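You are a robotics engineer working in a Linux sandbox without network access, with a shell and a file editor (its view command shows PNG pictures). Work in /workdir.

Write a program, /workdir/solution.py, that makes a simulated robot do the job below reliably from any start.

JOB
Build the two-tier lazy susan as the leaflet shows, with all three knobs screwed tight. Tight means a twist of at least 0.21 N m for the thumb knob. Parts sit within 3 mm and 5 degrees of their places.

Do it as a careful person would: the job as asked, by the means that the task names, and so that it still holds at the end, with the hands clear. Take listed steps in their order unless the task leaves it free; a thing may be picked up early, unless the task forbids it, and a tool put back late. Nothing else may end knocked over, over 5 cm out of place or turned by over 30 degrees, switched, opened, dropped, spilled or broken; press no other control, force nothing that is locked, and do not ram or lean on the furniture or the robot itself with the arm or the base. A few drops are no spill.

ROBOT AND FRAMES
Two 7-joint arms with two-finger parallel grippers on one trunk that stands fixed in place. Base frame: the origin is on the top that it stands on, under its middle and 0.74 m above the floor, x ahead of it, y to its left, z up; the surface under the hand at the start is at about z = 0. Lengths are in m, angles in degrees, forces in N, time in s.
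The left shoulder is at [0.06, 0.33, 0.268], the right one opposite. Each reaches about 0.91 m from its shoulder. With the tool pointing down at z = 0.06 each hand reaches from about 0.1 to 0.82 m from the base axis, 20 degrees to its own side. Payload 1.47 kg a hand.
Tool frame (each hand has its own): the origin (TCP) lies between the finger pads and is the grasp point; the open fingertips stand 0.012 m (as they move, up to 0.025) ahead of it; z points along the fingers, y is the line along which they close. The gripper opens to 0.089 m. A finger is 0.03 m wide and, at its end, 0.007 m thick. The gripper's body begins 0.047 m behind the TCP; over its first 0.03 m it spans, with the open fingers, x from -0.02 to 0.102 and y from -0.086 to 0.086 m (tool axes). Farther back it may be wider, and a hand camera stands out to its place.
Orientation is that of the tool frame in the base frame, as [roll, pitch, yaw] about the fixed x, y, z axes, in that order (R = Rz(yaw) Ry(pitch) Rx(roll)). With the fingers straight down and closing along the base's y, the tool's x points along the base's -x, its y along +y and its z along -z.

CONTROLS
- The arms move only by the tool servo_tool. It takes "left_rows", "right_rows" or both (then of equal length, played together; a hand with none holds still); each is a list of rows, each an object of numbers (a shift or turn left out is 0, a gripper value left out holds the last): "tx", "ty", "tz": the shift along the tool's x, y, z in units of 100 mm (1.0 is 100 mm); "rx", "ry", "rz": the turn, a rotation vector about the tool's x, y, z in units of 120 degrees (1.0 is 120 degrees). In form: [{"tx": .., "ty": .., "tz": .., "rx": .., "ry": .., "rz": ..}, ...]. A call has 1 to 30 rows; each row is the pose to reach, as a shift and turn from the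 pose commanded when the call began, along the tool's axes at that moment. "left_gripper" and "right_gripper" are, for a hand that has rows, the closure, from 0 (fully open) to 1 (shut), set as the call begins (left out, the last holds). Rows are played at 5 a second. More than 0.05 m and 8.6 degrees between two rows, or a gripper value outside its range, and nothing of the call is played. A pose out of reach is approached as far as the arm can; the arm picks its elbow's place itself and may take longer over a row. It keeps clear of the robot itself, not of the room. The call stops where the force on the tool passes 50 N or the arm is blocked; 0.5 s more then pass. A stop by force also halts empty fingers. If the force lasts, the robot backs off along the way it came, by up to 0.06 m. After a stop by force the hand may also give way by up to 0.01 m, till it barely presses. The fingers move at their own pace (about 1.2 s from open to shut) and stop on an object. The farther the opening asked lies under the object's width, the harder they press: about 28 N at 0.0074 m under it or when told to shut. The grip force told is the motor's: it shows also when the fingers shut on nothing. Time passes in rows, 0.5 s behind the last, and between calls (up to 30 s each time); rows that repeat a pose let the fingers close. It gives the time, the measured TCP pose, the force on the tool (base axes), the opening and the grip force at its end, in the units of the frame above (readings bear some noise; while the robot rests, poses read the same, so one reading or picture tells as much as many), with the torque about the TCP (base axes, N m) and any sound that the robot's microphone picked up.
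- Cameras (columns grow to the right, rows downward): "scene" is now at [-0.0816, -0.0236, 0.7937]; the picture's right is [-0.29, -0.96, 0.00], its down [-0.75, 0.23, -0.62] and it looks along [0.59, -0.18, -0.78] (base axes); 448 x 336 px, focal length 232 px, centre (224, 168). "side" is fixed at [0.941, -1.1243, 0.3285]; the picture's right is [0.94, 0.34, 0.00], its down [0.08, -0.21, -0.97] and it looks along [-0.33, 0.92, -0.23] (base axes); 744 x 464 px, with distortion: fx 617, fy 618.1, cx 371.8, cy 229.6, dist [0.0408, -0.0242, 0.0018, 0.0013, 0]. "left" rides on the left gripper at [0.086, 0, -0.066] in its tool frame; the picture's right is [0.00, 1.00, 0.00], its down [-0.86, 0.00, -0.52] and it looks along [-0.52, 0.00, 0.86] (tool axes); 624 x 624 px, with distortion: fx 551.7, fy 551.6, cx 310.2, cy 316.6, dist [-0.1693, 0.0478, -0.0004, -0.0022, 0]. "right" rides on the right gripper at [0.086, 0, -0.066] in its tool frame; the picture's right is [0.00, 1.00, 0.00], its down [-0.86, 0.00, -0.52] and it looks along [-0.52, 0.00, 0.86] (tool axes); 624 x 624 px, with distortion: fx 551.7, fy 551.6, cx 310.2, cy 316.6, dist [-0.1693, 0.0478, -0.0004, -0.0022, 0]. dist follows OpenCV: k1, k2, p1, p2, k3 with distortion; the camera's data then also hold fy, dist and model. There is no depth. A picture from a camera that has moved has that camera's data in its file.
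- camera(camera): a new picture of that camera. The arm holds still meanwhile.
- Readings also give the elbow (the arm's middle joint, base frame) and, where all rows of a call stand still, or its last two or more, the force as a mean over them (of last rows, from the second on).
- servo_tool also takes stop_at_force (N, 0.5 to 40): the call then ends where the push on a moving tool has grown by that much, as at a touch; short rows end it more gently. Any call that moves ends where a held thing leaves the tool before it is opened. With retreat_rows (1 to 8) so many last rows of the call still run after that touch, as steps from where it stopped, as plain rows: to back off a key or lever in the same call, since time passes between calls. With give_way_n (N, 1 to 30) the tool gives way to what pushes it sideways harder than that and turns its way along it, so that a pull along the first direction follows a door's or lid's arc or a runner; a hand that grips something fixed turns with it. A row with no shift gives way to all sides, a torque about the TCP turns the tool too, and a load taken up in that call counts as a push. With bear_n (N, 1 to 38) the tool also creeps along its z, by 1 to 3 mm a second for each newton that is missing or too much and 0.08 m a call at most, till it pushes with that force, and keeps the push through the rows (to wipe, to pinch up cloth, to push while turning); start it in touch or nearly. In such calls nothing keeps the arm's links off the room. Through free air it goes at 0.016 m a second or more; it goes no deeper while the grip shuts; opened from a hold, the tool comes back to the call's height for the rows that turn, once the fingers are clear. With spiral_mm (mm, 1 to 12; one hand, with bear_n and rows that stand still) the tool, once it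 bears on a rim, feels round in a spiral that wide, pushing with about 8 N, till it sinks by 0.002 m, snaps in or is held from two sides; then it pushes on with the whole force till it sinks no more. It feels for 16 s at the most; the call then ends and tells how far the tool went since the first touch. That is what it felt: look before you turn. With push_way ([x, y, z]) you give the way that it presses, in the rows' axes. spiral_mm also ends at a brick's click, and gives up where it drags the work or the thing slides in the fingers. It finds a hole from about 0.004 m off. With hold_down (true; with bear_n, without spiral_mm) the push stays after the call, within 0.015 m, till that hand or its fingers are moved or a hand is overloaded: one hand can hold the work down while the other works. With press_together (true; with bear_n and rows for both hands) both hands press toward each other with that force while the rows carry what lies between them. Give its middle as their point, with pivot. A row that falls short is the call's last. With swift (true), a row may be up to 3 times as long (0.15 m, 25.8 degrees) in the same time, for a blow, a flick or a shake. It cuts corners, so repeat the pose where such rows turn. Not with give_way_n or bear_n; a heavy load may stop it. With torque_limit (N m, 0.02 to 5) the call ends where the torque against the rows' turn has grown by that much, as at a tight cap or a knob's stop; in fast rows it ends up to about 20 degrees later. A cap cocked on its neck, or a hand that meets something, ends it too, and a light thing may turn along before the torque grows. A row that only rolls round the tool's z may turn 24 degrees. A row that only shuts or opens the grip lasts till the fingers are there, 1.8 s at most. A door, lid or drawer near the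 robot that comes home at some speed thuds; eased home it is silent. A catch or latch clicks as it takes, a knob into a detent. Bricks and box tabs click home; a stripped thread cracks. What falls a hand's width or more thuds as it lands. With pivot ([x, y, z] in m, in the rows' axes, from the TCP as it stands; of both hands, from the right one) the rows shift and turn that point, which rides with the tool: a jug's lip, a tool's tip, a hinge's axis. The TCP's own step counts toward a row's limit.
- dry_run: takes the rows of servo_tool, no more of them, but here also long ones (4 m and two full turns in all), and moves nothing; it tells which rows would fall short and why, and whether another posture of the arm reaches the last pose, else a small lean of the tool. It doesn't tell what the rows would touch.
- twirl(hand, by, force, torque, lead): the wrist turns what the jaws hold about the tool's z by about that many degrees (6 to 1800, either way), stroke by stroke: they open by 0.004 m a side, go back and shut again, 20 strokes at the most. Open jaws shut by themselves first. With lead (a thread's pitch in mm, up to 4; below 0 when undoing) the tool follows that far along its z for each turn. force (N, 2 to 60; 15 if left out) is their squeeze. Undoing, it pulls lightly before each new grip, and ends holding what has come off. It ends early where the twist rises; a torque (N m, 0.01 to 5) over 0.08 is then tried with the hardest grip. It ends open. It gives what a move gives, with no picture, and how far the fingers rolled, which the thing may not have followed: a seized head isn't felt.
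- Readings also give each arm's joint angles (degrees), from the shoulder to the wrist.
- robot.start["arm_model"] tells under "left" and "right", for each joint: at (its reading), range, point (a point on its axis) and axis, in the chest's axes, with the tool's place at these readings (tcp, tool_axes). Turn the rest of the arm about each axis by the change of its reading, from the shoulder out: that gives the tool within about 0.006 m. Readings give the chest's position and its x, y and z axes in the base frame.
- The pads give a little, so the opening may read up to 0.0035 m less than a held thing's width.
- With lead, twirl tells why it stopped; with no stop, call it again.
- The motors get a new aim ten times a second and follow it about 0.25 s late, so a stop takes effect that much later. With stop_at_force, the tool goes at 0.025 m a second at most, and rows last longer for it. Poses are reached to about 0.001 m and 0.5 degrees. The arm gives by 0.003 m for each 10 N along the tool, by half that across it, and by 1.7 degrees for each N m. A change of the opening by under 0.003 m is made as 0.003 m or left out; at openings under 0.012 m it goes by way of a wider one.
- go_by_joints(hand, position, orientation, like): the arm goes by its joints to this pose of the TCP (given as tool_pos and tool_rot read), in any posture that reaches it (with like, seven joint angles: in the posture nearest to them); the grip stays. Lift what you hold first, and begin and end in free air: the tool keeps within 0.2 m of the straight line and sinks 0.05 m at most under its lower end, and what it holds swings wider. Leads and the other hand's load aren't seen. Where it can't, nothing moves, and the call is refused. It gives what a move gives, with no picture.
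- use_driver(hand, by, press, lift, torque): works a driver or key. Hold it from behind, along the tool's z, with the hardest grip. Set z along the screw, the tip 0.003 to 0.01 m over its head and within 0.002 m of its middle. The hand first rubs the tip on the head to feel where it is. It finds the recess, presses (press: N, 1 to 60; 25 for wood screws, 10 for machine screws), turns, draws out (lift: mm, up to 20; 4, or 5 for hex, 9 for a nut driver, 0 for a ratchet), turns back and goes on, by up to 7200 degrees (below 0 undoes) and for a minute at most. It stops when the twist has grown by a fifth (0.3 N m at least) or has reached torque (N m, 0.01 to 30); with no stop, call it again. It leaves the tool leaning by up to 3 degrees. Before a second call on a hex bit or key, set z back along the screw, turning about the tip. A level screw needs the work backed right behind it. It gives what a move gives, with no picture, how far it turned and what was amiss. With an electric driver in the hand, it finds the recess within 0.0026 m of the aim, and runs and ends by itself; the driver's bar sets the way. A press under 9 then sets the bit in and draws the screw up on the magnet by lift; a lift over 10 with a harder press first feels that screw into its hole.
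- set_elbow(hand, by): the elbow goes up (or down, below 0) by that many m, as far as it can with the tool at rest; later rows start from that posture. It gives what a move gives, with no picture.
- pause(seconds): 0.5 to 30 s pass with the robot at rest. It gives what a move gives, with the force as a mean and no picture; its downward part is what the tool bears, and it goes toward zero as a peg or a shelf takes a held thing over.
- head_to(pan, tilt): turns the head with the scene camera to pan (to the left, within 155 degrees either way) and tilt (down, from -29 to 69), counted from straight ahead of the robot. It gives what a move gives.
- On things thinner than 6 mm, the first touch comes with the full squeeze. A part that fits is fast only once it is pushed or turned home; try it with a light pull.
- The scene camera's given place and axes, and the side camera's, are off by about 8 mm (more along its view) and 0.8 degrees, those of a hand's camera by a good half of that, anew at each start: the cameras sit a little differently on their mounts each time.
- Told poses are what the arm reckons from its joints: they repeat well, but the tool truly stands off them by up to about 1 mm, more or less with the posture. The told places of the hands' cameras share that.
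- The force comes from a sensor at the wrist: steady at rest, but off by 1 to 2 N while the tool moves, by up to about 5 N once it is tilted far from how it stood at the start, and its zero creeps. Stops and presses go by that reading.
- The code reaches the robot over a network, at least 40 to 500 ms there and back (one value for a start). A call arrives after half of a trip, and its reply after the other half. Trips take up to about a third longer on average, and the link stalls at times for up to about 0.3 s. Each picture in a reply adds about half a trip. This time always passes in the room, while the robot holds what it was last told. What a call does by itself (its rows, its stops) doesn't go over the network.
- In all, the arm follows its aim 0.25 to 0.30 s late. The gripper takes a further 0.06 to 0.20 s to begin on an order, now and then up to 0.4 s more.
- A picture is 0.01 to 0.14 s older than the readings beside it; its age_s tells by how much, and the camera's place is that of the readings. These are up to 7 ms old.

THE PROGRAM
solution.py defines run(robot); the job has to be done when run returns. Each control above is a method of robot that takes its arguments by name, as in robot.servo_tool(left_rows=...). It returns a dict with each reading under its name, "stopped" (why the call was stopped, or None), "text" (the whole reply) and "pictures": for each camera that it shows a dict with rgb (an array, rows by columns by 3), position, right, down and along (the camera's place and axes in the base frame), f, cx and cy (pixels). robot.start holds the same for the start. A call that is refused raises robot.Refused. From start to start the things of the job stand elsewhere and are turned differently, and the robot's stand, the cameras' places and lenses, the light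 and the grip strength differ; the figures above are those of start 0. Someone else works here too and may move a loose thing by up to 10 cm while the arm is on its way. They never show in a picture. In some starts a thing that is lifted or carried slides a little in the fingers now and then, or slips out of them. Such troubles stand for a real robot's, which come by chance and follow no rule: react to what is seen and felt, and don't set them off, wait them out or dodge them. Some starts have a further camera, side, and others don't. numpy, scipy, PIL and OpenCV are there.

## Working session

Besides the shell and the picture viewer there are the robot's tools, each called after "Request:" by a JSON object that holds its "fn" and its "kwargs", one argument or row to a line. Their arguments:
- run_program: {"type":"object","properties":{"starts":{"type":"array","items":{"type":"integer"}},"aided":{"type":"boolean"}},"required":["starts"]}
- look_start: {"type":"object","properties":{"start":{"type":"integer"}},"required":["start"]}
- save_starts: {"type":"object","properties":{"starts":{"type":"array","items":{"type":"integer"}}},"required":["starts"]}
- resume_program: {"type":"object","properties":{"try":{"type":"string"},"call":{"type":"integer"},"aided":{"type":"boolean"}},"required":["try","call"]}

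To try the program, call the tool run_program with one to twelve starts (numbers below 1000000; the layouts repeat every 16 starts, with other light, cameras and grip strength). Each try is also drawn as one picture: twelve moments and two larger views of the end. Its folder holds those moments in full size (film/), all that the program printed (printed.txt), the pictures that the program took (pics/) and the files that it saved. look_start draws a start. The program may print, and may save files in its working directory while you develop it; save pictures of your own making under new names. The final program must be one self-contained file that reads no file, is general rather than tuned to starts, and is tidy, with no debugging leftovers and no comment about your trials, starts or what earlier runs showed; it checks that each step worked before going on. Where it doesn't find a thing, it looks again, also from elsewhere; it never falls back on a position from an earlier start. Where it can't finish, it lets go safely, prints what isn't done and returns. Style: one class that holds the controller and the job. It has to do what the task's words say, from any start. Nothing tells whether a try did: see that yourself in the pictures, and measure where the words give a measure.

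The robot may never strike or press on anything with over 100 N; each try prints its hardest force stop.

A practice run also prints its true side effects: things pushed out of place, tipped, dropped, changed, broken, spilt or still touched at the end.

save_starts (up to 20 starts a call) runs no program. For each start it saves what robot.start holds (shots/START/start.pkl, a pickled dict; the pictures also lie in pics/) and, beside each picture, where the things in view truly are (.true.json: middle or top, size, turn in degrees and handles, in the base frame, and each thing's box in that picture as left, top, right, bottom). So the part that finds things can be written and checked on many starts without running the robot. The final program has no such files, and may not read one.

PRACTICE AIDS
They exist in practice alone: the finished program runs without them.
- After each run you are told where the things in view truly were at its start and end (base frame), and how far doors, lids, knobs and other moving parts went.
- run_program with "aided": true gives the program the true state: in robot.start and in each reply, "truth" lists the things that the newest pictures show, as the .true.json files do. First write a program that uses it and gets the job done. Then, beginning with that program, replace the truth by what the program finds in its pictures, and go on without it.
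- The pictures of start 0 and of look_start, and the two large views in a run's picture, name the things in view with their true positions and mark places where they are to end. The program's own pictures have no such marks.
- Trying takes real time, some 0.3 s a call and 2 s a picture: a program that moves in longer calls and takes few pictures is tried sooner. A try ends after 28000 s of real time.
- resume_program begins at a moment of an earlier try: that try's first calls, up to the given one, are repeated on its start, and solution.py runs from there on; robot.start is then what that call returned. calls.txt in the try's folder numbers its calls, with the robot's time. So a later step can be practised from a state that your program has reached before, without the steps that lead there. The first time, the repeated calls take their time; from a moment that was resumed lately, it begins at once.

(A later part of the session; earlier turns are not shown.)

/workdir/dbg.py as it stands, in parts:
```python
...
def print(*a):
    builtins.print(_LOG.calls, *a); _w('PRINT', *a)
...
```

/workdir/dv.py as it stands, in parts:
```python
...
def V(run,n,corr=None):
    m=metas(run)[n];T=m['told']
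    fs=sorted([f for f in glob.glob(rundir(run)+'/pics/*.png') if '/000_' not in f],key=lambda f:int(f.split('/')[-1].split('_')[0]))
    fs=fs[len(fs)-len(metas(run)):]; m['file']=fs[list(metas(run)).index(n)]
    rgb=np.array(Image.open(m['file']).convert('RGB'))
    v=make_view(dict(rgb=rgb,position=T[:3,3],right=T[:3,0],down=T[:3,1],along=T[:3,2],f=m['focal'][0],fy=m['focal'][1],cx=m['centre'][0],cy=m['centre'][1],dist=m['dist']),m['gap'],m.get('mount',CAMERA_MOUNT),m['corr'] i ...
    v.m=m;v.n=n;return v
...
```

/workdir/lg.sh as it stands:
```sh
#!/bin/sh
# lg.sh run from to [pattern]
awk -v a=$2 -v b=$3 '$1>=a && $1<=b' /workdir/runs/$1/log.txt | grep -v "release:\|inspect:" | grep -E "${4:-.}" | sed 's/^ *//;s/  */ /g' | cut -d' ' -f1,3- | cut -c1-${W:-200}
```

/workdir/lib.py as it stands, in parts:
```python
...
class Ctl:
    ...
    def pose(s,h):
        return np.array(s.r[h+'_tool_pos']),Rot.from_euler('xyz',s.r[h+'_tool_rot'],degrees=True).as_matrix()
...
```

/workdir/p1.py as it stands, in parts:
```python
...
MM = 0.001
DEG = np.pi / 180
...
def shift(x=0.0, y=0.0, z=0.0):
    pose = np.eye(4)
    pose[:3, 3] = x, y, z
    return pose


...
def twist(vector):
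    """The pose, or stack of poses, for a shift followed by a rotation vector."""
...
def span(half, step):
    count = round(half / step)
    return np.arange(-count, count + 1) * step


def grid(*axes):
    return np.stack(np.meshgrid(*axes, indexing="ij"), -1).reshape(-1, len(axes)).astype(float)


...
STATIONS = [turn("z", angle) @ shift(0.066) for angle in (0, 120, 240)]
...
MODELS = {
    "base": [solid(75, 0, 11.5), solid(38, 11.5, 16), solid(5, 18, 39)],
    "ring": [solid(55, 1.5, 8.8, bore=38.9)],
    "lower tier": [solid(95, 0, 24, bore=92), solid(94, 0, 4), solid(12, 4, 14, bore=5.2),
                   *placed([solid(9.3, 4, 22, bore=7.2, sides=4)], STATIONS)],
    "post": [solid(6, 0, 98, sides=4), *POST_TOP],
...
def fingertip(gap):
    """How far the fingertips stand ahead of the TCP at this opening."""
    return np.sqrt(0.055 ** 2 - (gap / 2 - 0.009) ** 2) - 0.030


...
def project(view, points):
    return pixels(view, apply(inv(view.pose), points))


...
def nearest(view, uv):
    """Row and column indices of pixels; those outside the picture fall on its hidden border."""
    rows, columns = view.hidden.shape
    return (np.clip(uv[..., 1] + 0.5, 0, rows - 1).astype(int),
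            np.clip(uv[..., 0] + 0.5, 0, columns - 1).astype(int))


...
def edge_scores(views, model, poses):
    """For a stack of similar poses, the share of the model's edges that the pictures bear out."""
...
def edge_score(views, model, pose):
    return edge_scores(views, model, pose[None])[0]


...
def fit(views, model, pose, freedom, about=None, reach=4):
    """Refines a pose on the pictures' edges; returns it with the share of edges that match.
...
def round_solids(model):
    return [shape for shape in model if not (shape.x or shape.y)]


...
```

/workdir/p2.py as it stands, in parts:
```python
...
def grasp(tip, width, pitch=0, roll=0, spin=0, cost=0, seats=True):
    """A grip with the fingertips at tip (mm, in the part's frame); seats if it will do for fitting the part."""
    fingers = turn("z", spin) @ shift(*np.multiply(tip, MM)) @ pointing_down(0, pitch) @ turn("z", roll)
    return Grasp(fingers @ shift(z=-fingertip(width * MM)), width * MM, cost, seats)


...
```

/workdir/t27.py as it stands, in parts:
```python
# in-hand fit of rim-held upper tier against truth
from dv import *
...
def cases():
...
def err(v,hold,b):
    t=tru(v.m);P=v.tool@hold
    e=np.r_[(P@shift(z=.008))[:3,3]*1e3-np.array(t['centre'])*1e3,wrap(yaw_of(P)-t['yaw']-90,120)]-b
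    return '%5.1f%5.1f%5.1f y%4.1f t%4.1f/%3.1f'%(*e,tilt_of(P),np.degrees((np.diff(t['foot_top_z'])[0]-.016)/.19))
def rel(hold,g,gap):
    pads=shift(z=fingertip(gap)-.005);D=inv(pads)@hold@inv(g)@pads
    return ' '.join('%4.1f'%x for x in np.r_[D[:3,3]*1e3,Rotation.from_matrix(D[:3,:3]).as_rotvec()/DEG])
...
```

```bash
cd /workdir && cat > t28.py <<'E'
from t27 import *
v=V('017_start26',502);v=SimpleNamespace(**{**vars(v),"pose":inv(v.tool)@v.pose})
for side in (1,-1):
  for spin in range(0,120,15):
    h=inv(grasp((0,93.5*side,5.5),3,spin=spin).tool);uv=project(v,np.array([(h@s@shift(z=.004))[:3,3] for s in STATIONS]))
    print(side,spin,[tuple(p.astype(int).tolist()) for p in uv if (p>10).all() and (p<614).all() and not v.hidden[nearest(v,p[None])][0]],end='; ')
print()
def rim_pose(view,hold):
    views=[SimpleNamespace(**{**vars(view),"pose":inv(view.tool)@view.pose})]
    model=MODELS['upper tier'];plain=round_solids(model);marks=model[len(plain):];pads=shift(z=fingertip(view.gap)-.005)
    def merit(poses): return sum(w*edge_scores(views,s,poses) for w,s in [(2,plain)]+[(1,[m]) for m in marks])
    G=grid(0,0,np.arange(9)*MM,span(6*DEG,DEG),span(2*DEG,DEG),0);sp=grid(0,0,0,0,0,span(6*DEG,DEG/2))
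    poses=((pads@twist(G)@inv(pads)@hold)[:,None]@twist(sp)).reshape(-1,4,4)
    best=poses[merit(poses).argmax()]
    o=[fit(views,plain+marks*4,p,(0.5,0.7,0.7,2,.5,1),pads,reach=5) for p in (hold,best)]
    return [(p,q,[edge_score(views,[m],p) for m in marks]) for p,q in o]
for R,g,n,b in cases():
    v=V(R,n);G=v.m['load']['gripped'];o=rim_pose(v,G)
    print(R[:3],'%2s'%R[9:],n,*['%s q%.2f %s |'%(err(v,p,b),q,' '.join('%2d'%(x*100) for x in sorted(h)[1:])) for p,q,h in o],rel(o[1][0],G,v.gap))
E
time timeout 550 python t28.py > o28.txt; head -1 o28.txt; tail -n +2 o28.txt | awk 'NR%2==1 || /^017 (18|26|29)/' | cut -c1-150
```

```text
1 0 [(443, 520)]; 1 15 [(427, 479)]; 1 30 [(427, 427)]; 1 45 [(447, 366)]; 1 60 [(491, 299), (604, 578)]; 1 75 [(557, 235), (555, 578)]; 1 90 []; 1 105 [(472, 550)]; -1 0 [(164, 520)]; -1 15 [(135, 550)]; -1 30 []; -1 45 [(50, 234), (51, 580)]; -1 60 [(116, 298)]; -1 75 [(161, 366)]; -1 90 [(181, 427)]; -1 105 [(181, 479)]; 
013  0 300  -1.1 -0.2  8.8 y 0.0 t 0.9/3.6 q0.20  9 11 |  -2.0 -0.8 -2.3 y-0.3 t 3.9/3.6 q0.66 45 75 | -1.2  0.3  4.1 -3.7 -1.5  0.4
013  0 400   0.9  0.2 -0.1 y-0.2 t 0.5/0.6 q0.72 40 75 |  -0.4  0.9 -0.5 y 0.0 t 2.4/0.6 q0.68 39 75 | -0.8  0.2  3.8  2.5 -0.2  0.3
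013  1 246  -0.6 -0.2  0.2 y 0.7 t 0.4/0.3 q0.85  0 72 |  -0.4 -0.0  2.6 y 2.5 t 1.9/0.3 q0.91  0 73 |  3.2  0.0 -0.1  1.9 -1.0 -2.0
013 10 264   1.1 -0.0  1.9 y 0.0 t 1.2/0.6 q0.81  0  0 |   0.5  0.9  1.5 y-4.9 t 2.1/0.6 q0.81  0  0 | -9.0 -0.3 -0.4  0.8 -1.7  5.4
013 13 203  -0.3 -1.0  3.7 y 0.4 t 1.0/1.2 q0.82  0  0 |  -0.1 -1.4  2.1 y-1.6 t 1.7/1.2 q0.72  0  0 |  3.3  0.3  1.9 -1.2  0.9  2.0
013  7 205   0.5 -1.2  1.6 y 0.1 t 0.5/1.8 q0.85  0 75 |   0.2 -0.8  7.5 y 4.4 t 3.6/1.8 q0.74  0  0 |  7.1 -0.1 -0.1  3.2 -2.2 -4.7
016  1 220   0.1 -0.2  0.5 y 0.5 t 0.9/1.2 q0.72  0  0 |   0.7 -0.2  0.5 y-5.7 t 1.9/1.2 q0.31  3  5 | -9.7 -0.4  1.3  1.9  1.2  5.9
016 11 297   0.9 -1.6 -0.8 y 0.0 t 0.6/0.6 q0.81  0  0 |   1.5 -1.2 -1.7 y 1.4 t 1.6/0.6 q0.78  0  0 |  2.5 -0.3  0.3 -0.0 -1.8 -1.2
016 12 218  -0.7 -0.9 -0.5 y 0.1 t 0.6/0.3 q0.90  0 67 |  -0.5 -0.5  8.7 y 4.7 t 6.9/0.3 q0.66  0 62 |  7.2  0.2  0.9  6.5 -2.1 -4.7
016 13 254  -0.5 -1.0  3.2 y-0.3 t 0.9/1.2 q0.80  0  0 |  -0.6 -1.4  1.1 y 0.2 t 1.1/1.2 q0.70  0 10 | -0.8  0.2  2.0 -0.6  0.8 -0.5
016 14 216  -0.4 -0.2 -0.9 y-0.2 t 0.3/0.6 q0.82  0 72 |  -1.0 -0.2 -1.6 y-0.4 t 0.8/0.6 q0.84  0 72 | -0.0 -0.1  1.1 -0.5 -0.8 -0.1
016 15 222   0.4 -0.1 -0.2 y 1.2 t 0.9/0.3 q0.84  0 73 |   0.8  0.3  3.3 y 4.3 t 3.6/0.3 q0.75  0  0 |  4.8  0.2  0.1  3.1 -2.0 -3.3
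016  4 244  -1.1  0.1  0.7 y 0.4 t 1.3/1.8 q0.79  0 73 |  -1.2  0.0  3.8 y-0.1 t 1.7/1.8 q0.74  0 73 |  0.8  0.1  0.9 -1.3  0.8  0.8
016  5 222   1.0 -0.5  9.3 y-0.0 t 0.9/3.6 q0.28  4 32 |   0.0 -0.6 -0.4 y 0.1 t 3.9/3.6 q0.74 59 75 |  0.0  0.4  2.2 -4.1 -0.8 -0.2
016  5 281  -0.4  0.4  0.6 y 0.3 t 0.2/0.0 q0.81 72 75 |  -0.4  0.6  0.6 y 0.3 t 0.4/0.0 q0.81 72 75 | -0.2  0.1  0.9  0.6 -0.3 -0.4
016  6 325  -0.4  1.6 -0.1 y 0.5 t 0.5/0.6 q0.88  0  0 |  -0.4  1.1 -0.2 y-4.8 t 1.0/0.6 q0.24  0  0 |  9.0  0.4  1.2 -0.9 -0.1  5.4
016  7 213  -0.8  0.3  1.3 y-0.3 t 0.4/0.9 q0.84  0 74 |  -1.0  0.5  3.8 y 1.6 t 1.7/0.9 q0.91  0 75 |  3.1 -0.0 -0.0  1.1 -1.2 -2.3
016  9 216  -0.1  0.8  0.1 y-0.1 t 0.2/-0.0 q0.61  0 52 |  -0.1  0.8  0.1 y-0.1 t 0.2/-0.0 q0.61  0 52 |  0.1  0.0  0.0 -0.4  0.1 -0.0
017 16 224   0.3  0.2  0.9 y-0.0 t 1.1/1.5 q0.81  0 74 |   0.5  0.0  5.6 y 1.2 t 2.1/1.5 q0.80  0 74 |  2.4 -0.3  0.9  2.2  0.8 -1.7
017 17 354  -1.2 -0.2 -1.6 y-0.1 t 0.3/0.6 q0.78  0  0 |  -0.8  0.2 -4.5 y-5.4 t 1.2/0.6 q0.37  0  0 | -8.2  0.1  5.0  0.6  1.0  4.5
017 18 349   0.6 -0.7  3.6 y-1.5 t 0.4/1.8 q0.83  0  0 |  -1.3  0.7 -0.7 y 0.0 t 2.3/1.8 q0.85 53 75 | -4.5 -0.1  1.5  1.7 -1.6 -2.5
017 18 351   0.6 -0.5  3.7 y-1.7 t 0.3/2.4 q0.83  0  0 |  -1.3  0.9 -0.6 y-0.2 t 2.7/2.4 q0.84 53 75 | -4.5 -0.0  1.4  1.8 -1.6 -2.5
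017 18 398  -1.1  0.2 -0.7 y-3.2 t 4.1/3.9 q0.33  0  0 |  -0.1 -0.3  0.1 y-0.7 t 2.6/3.9 q0.84  0  0 | -3.3 -0.1  1.2 -0.4  2.1 -2.0
017 18 458  -0.1  1.8  0.6 y 0.1 t 0.7/0.9 q0.81  0  0 |  -0.1  1.0  0.9 y-1.1 t 1.4/0.9 q0.84  0  0 |  2.4  0.1  1.3 -1.2 -0.8  1.3
017 18 460  -0.7  0.7  0.9 y 0.7 t 0.3/0.6 q0.80  0  0 |  -1.0  0.4  0.3 y 0.2 t 0.9/0.6 q0.84  0  0 |  0.8 -0.1  1.2 -0.4 -0.9  0.5
017 18 464  -0.5  1.1  1.5 y 0.2 t 0.6/1.5 q0.80  0  0 |  -1.2  1.0  0.7 y-0.1 t 1.4/1.5 q0.86  0  0 |  0.0 -0.2  2.0 -1.5 -1.3  0.3
017 20 216  -0.2  0.8  0.5 y-0.4 t 0.4/1.2 q0.74  0  0 |  -0.6  0.7  0.6 y-0.6 t 0.0/1.2 q0.76  0  0 | -0.0 -0.1  1.1 -0.0 -0.2  0.3
017 23 227   0.8  0.1  0.2 y-0.4 t 1.1/1.8 q0.70 52 68 |   0.5 -0.6 -0.5 y-0.6 t 0.7/1.8 q0.71 48 69 |  0.0 -0.5  1.9  0.4 -0.5 -0.1
017 24 237   0.0 -0.3  3.1 y 0.6 t 0.2/1.8 q0.85  0  0 |  -0.1 -0.3  2.5 y-2.0 t 0.3/1.8 q0.82  0  0 |  4.1  0.2  0.0 -0.1 -0.3  2.4
017 26 267  -0.6  0.7  5.8 y 1.5 t 1.6/2.1 q0.34  0 11 |  -1.5  1.1  3.9 y-4.5 t 0.9/2.1 q0.80  0 72 |  8.8  0.0 -0.0 -0.1 -0.9  5.7
017 26 319   0.4 -0.1  5.4 y-3.6 t 0.9/2.1 q0.28 10 12 |  -0.2 -0.7 -0.2 y-0.4 t 1.5/2.1 q0.73 55 73 |  4.6 -0.0  2.0 -1.2  1.0 -3.0
017 26 321   0.3 -1.0  4.3 y-3.5 t 0.2/3.0 q0.25  7 15 |   0.3 -1.2 -0.7 y-0.5 t 2.3/3.0 q0.79 69 74 |  4.9  0.2  1.1 -1.7  0.9 -2.9
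017 26 357   0.1 -1.0  1.7 y-3.9 t 0.3/1.5 q0.30  9 20 |  -0.7 -1.4 -0.9 y-0.6 t 0.5/1.5 q0.79 68 74 |  4.6 -0.1  2.8 -0.3 -0.2 -3.1
017 26 410  -0.0 -0.1  7.5 y-2.8 t 0.8/3.6 q0.30  3 22 |   0.5  0.1 -0.1 y 0.1 t 2.4/3.6 q0.83 70 72 |  4.7  0.1  2.9 -2.3  0.6 -2.9
017 26 412   0.9 -0.5  5.9 y-3.2 t 0.7/2.4 q0.39  8 18 |   1.1  0.8 -0.2 y 0.1 t 1.4/2.4 q0.86 71 72 |  4.3 -0.1  3.9 -1.0  0.7 -2.9
017 26 448   0.6  0.6  4.1 y-2.5 t 1.0/2.4 q0.32  8 25 |   0.6  0.3 -0.6 y 0.3 t 2.1/2.4 q0.85 71 72 |  4.7  0.1  3.0 -1.7 -1.1 -2.9
017 26 500   0.4 -0.4 -0.4 y-0.2 t 0.3/0.6 q0.77 65 69 |  -0.1 -0.3 -0.8 y-0.1 t 0.6/0.6 q0.77 65 69 |  0.1 -0.0  1.1  0.3 -0.5  0.0
017 26 502   0.6 -0.7  0.2 y-0.7 t 0.1/0.6 q0.75 65 68 |  -0.0 -0.5 -0.3 y-0.5 t 0.5/0.6 q0.74 65 68 |  0.2 -0.1  1.2  0.1 -0.6 -0.0
017 27 211   0.3  0.7 -0.4 y-0.1 t 0.6/0.6 q0.78  0 67 |  -0.5 -0.4  0.1 y-1.0 t 1.4/0.6 q0.80  0 67 |  0.8 -0.1  2.7 -1.6 -1.1  0.5
017 28 228  -0.9  0.1 -0.3 y-0.4 t 0.4/0.6 q0.82  0 72 |  -0.2 -0.2  4.2 y-2.8 t 2.2/0.6 q0.79  0  0 |  4.7  0.0 -0.2 -1.7 -0.3  2.9
017 29 209  -0.7 -0.7  2.4 y 2.2 t 0.6/1.8 q0.13  0  0 |  -0.2 -0.7  2.4 y-2.0 t 3.6/1.8 q0.57  0 41 |  7.3  0.3  4.9 -3.4 -0.1  4.5
017 29 211  -1.9 -1.2  3.5 y 2.3 t 0.2/2.4 q0.88  0  0 |  -0.7 -0.8  3.1 y-1.5 t 2.7/2.4 q0.55  0 40 |  7.3  0.3  4.8 -3.4 -0.1  4.5
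017 29 247  -1.0 -1.4  2.5 y 2.6 t 0.8/2.1 q0.68  0  0 |  -0.7 -1.4  4.0 y-0.3 t 2.9/2.1 q0.56  0  0 |  4.9  0.7  0.8 -2.5  1.9  3.0
017 29 300  -0.6  0.6  9.0 y 1.5 t 0.5/3.6 q0.25 12 34 |  -0.8  1.0 -2.8 y-0.1 t 1.9/3.6 q0.66 53 76 | -3.1 -0.1  7.9 -1.9 -0.7  1.7
017 29 463   0.7 -0.0 10.1 y-1.1 t 0.6/5.1 q0.29  7 34 |  -0.6 -0.2 -1.5 y-0.9 t 4.3/5.1 q0.70 53 76 | -0.4  0.5  5.6 -4.1 -0.7  0.0
017  8 262  -0.5  0.5 -0.3 y-0.5 t 0.9/0.9 q0.88  0 76 |  -0.6 -0.1  1.1 y-1.9 t 2.2/0.9 q0.88  0 76 |  2.4  0.3  1.0 -2.0 -0.8  1.3
real	0m27.198s
user	0m22.070s
sys	0m4.498s
```

```bash
cd /workdir
W=200 ./lg.sh 017_start18 497 616 'PRINT|pick|held_pose|lower_load|take_stock|refit.*knob' | sed -E 's/\[v[0-9 v]*\]//; s/\[ *\]//g' | cut -c1-200 | head -50; awk '($1>=503 && $1<=517)' runs/017_start18/moves.txt | sed -E 's/stopped in row/sir/; s/ j \[[^]]*\]//' | cut -c1-170
```

```text
497 refit  knob (595.8 -72.0 130.3 y-3.9 t0.0) 0.009 => None T<501.0 -8.0 136.0 y-22.0 t0> 
497 refit  knob (500.9 -8.3 130.3 y116.1 t0.0) 0.009 => (501.2 -8.1 136.4 y116.1 t0.0) T<501.0 -8.0 136.0 y-22.0 t0> 
497 refit  knob (493.1 -122.3 130.3 y-123.9 t0.0) 0.009 => None T<501.0 -8.0 136.0 y-22.0 t0> 
497 pick: Plan[0.0 left knob at (688.6 264.1 9.6 y0.0 t0.0) tool (688.6 264.1 43.3 y0.0 t180.0) -> (492.9 -122.2 136.3 y-49.1 t0.0) tool (492.9 -122.2 170.1 y-49.1 t180.0)]
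500 refit  knob (688.6 264.1 9.6 y0.0 t0.0) => (687.8 263.9 8.6 y-0.0 t0.0) T<687.0 263.0 9.0 y-84.0 t0> 
500 refit  knob (687.8 263.9 8.6 y-0.0 t0.0) => (687.8 263.9 8.8 y-0.0 t0.0) T<687.0 263.0 9.0 y-84.0 t0> 
502 refit  knob (687.8 263.9 8.6 y-0.0 t0.0) => (687.8 263.4 9.3 y0.0 t0.0) T<687.0 263.0 9.0 y-84.0 t0> 
502 refit  knob (687.8 263.4 9.3 y0.0 t0.0) => (687.6 263.4 9.0 y0.0 t0.0) T<687.0 263.0 9.0 y-84.0 t0> 
510 held_pose  knob (0.1 -0.1 33.6 y0.1 t179.9) => (0.1 -0.1 33.6 y0.1 t179.9) world (493.3 -121.9 173.3 y-48.8 t0.1)T<488.0 -116.0 169.0 y-130.0 t0> 
512 held_pose  knob (0.1 -0.1 33.6 y0.1 t179.9) => (0.1 -0.1 33.6 y0.1 t179.9) world (493.0 -122.0 146.2 y-49.3 t0.1)T<488.0 -116.0 142.0 y-130.0 t0> 
514 lower_load (492.5 -121.8 136.3 y-49.2 t0.0) 0.009 => False 
516 held_pose  knob (0.1 -0.1 33.6 y0.1 t179.9) => (0.1 -0.1 33.6 y0.1 t179.9) world (492.6 -121.2 146.0 y-48.8 t0.4)T<487.0 -115.0 141.0 y-130.0 t0> 
518 lower_load (492.7 -122.0 136.3 y-49.1 t0.0) 0.009 => False 
520 held_pose  knob (0.1 -0.1 33.6 y0.1 t179.9) => (0.1 -0.1 33.6 y0.1 t179.9) world (493.1 -121.3 146.3 y-48.8 t0.1)T<488.0 -116.0 142.0 y-130.0 t0> 
522 lower_load (493.7 -123.1 136.3 y-49.0 t0.0) 0.009 => False 
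524 held_pose  knob (0.1 -0.1 33.6 y0.1 t179.9) => (0.1 -0.1 33.6 y0.1 t179.9) world (492.5 -121.9 145.4 y-49.3 t0.6)T<487.0 -116.0 141.0 y-130.0 t1> 
526 lower_load (491.9 -121.0 136.3 y-49.1 t0.0) 0.009 => False 
528 held_pose  knob (0.1 -0.1 33.6 y0.1 t179.9) => (0.1 -0.1 33.6 y0.1 t179.9) world (492.3 -121.2 145.9 y-49.3 t0.1)T<487.0 -116.0 141.0 y-130.0 t0> 
530 lower_load (491.8 -122.8 136.3 y-49.2 t0.0) 0.009 => False 
532 held_pose  knob (0.1 -0.1 33.6 y0.1 t179.9) => (0.1 -0.1 33.6 y0.1 t179.9) world (492.4 -121.6 146.4 y-49.3 t0.1)T<487.0 -116.0 142.0 y-130.0 t0> 
534 lower_load (493.7 -121.3 136.3 y-49.1 t0.0) 0.009 => False 
536 held_pose  knob (0.1 -0.1 33.6 y0.1 t179.9) => (0.1 -0.1 33.6 y0.1 t179.9) world (492.4 -121.4 145.5 y-49.3 t0.3)T<487.0 -116.0 141.0 y-130.0 t0> 
538 lower_load (494.6 -124.1 136.3 y-48.9 t0.0) 0.009 => False 
540 held_pose  knob (0.1 -0.1 33.6 y0.1 t179.9) => (0.1 -0.1 33.6 y0.1 t179.9) world (493.4 -121.7 145.8 y-48.8 t0.2)T<488.0 -116.0 141.0 y-130.0 t0> 
542 lower_load (490.9 -120.1 136.3 y-49.1 t0.0) 0.009 => True 
549 refit  knob (595.8 -73.5 130.4 y-5.1 t0.0) 0.009 => None T<501.0 -7.0 136.0 y-22.0 t1> 
549 refit  knob (502.3 -7.8 130.4 y114.9 t0.0) 0.009 => (502.0 -6.9 136.4 y114.9 t0.0) T<501.0 -7.0 136.0 y-22.0 t1> 
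549 refit  knob (492.1 -121.6 130.4 y-125.1 t0.0) 0.009 => (486.8 -115.2 135.0 y-125.1 t0.0) T<485.0 -115.0 130.0 y-130.0 t0> 
556 refit  knob (596.0 -72.4 130.4 y-4.2 t0.0) 0.009 => None T<501.0 -7.0 136.0 y-22.0 t1> 
556 refit  knob (501.5 -8.2 130.4 y115.8 t0.0) 0.009 => (502.2 -6.8 136.6 y115.8 t0.0) T<501.0 -7.0 136.0 y-22.0 t1> 
556 refit  knob (493.1 -122.2 130.4 y-124.2 t0.0) 0.009 => (489.7 -114.4 138.7 y-124.2 t0.0) T<485.0 -115.0 130.0 y-130.0 t0> 
556 pick: Plan[2.0 right knob at (559.3 78.1 8.9 y0.0 t0.0) tool (559.3 78.1 42.7 y60.0 t180.0) -> (596.0 -72.5 136.4 y-34.3 t0.0) tool (596.0 -72.5 170.1 y25.7 t180.0)]
561 refit  knob (559.3 78.1 8.9 y0.0 t0.0) => (559.6 77.4 10.5 y0.0 t0.0) T<558.0 77.0 9.0 y164.0 t0> 
561 refit  knob (559.6 77.4 10.5 y0.0 t0.0) => (559.1 77.3 9.3 y0.0 t0.0) T<558.0 77.0 9.0 y164.0 t0> 
563 refit  knob (559.6 77.4 10.5 y0.0 t0.0) => (559.0 77.1 9.0 y-0.0 t0.0) T<558.0 77.0 9.0 y164.0 t0> 
563 refit  knob (559.0 77.1 9.0 y-0.0 t0.0) => (558.8 76.8 8.5 y-0.0 t0.1) T<558.0 77.0 9.0 y164.0 t0> 
571 held_pose  knob (1.1 0.1 34.1 y60.2 t179.5) => (1.1 0.1 34.1 y60.2 t179.5) world (595.1 -73.4 174.1 y-34.2 t0.4)T<594.0 -73.0 174.0 y130.0 t0> 
573 held_pose  knob (1.1 0.1 34.1 y60.2 t179.5) => (1.1 0.1 34.1 y60.2 t179.5) world (597.5 -72.4 146.2 y-34.2 t0.3)T<597.0 -72.0 147.0 y130.0 t0> 
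575 lower_load (596.8 -72.0 136.4 y-33.8 t0.0) 0.009 => True 
582 refit  knob (597.0 -72.5 132.0 y-4.1 t0.0) 0.009 => (596.4 -71.7 135.7 y-4.1 t0.0) T<596.0 -72.0 136.0 y130.0 t0> 
582 refit  knob (502.4 -8.4 132.0 y115.9 t0.0) 0.009 => (502.0 -7.9 136.3 y115.9 t0.0) T<501.0 -8.0 136.0 y-20.0 t0> 
582 refit  knob (494.2 -122.4 132.0 y-124.1 t0.0) 0.009 => None T<596.0 -72.0 136.0 y130.0 t0> 
582 PRINT Setback: a knob has left its place
608 take_stock  => None axis (531.5 -67.4 2.0 y-3.3 t0.0) {ring: lower tier: post: upper tier: knob:[(559.0 -23.2 136.2 y61.1 t79.1)]} 4s
615 refit  knob (597.1 -70.3 132.0 y-2.1 t0.0) 0.009 => (596.3 -72.1 136.0 y-2.1 t0.0) T<596.0 -72.0 136.0 y130.0 t0> 
615 refit  knob (500.3 -9.5 132.0 y117.9 t0.0) 0.009 => (501.7 -8.1 135.8 y117.9 t0.0) T<501.0 -8.0 136.0 y-20.0 t0> 
615 refit  knob (496.0 -123.8 132.0 y-122.1 t0.0) 0.009 => None T<596.0 -72.0 136.0 y130.0 t0> 
615 PRINT Setback: no hand can take hold of the knob
 503 1079.4 servo l n4 {'at_force': 12} pos [0.6876, 0.263, 0.0768] rot [179.9, 0.1, 0.0] F [0.1, 0.1, 0.0] M [-0.04, 0.03, 0.0] gap 0.0601 gf 0.1  
 504 1080.7 servo l n1 {'_gripper': 0.5} pos [0.6875, 0.2631, 0.0767] rot [179.9, 0.1, 0.0] F [0.0, 0.1, 0.0] M [-0.04, 0.02, -0.01] gap 0.0439 gf 0.2  
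 505 1083.8 servo l n12 {'at_force': 5} pos [0.6877, 0.2627, 0.0429] rot [179.9, 0.1, 0.0] F [0.0, 0.2, 0.2] M [-0.04, 0.01, 0.0] gap 0.0439 gf 0.1  
 506 1085.3 servo l n1 {'_gripper': 1.0} pos [0.6877, 0.2626, 0.043] rot [179.9, 0.0, 0.0] F [0.0, 0.1, 0.4] M [-0.05, 0.02, 0.0] gap 0.0276 gf 28.3  
 508 1088.1 servo l n9 {'at_force': 12} pos [0.6876, 0.2629, 0.0713] rot [179.9, 0.1, 0.0] F [0.1, 0.1, 0.0] M [-0.03, 0.01, -0.01] gap 0.0276 gf 27.7  
 509 1094.4 servo l n28  pos [0.4929, -0.1225, 0.2074] rot [180.0, 0.0, -48.8] F [0.0, 0.2, -0.2] M [-0.06, 0.01, 0.0] gap 0.0276 gf 27.9  
 511 1097.3 servo l n9 {'at_force': 12} pos [0.4926, -0.1224, 0.1798] rot [180.0, 0.1, -49.3] F [0.2, 0.0, -0.2] M [-0.02, 0.04, -0.01] gap 0.0276 gf 28.1  
 513 1099.1 servo l n4 {'at_force': 12} pos [0.4927, -0.1223, 0.1788] rot [180.0, 0.1, -49.3] F [0.1, 0.0, -0.2] M [-0.03, 0.01, -0.01] gap 0.0276 gf 28.2  
 514 1100.9 servo l n14 {'at_force': 3.5} pos [0.4924, -0.1224, 0.1784] rot [180.0, 0.1, -49.3] F [0.4, -0.2, 0.7] M [-0.03, 0.05, -0.01] gap 0.0276 gf 28.0 sir 6 (left h
 515 1102.4 servo l n4 {'at_force': 12} pos [0.4925, -0.1212, 0.1796] rot [179.6, -0.3, -48.8] F [0.1, 0.1, -0.1] M [-0.03, 0.02, -0.02] gap 0.0276 gf 27.9  
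 517 1104.3 servo l n4 {'at_force': 12} pos [0.4921, -0.1223, 0.1798] rot [-180.0, 0.1, -49.3] F [0.3, 0.1, -0.1] M [-0.04, 0.04, -0.01] gap 0.0276 gf 27.3  
```

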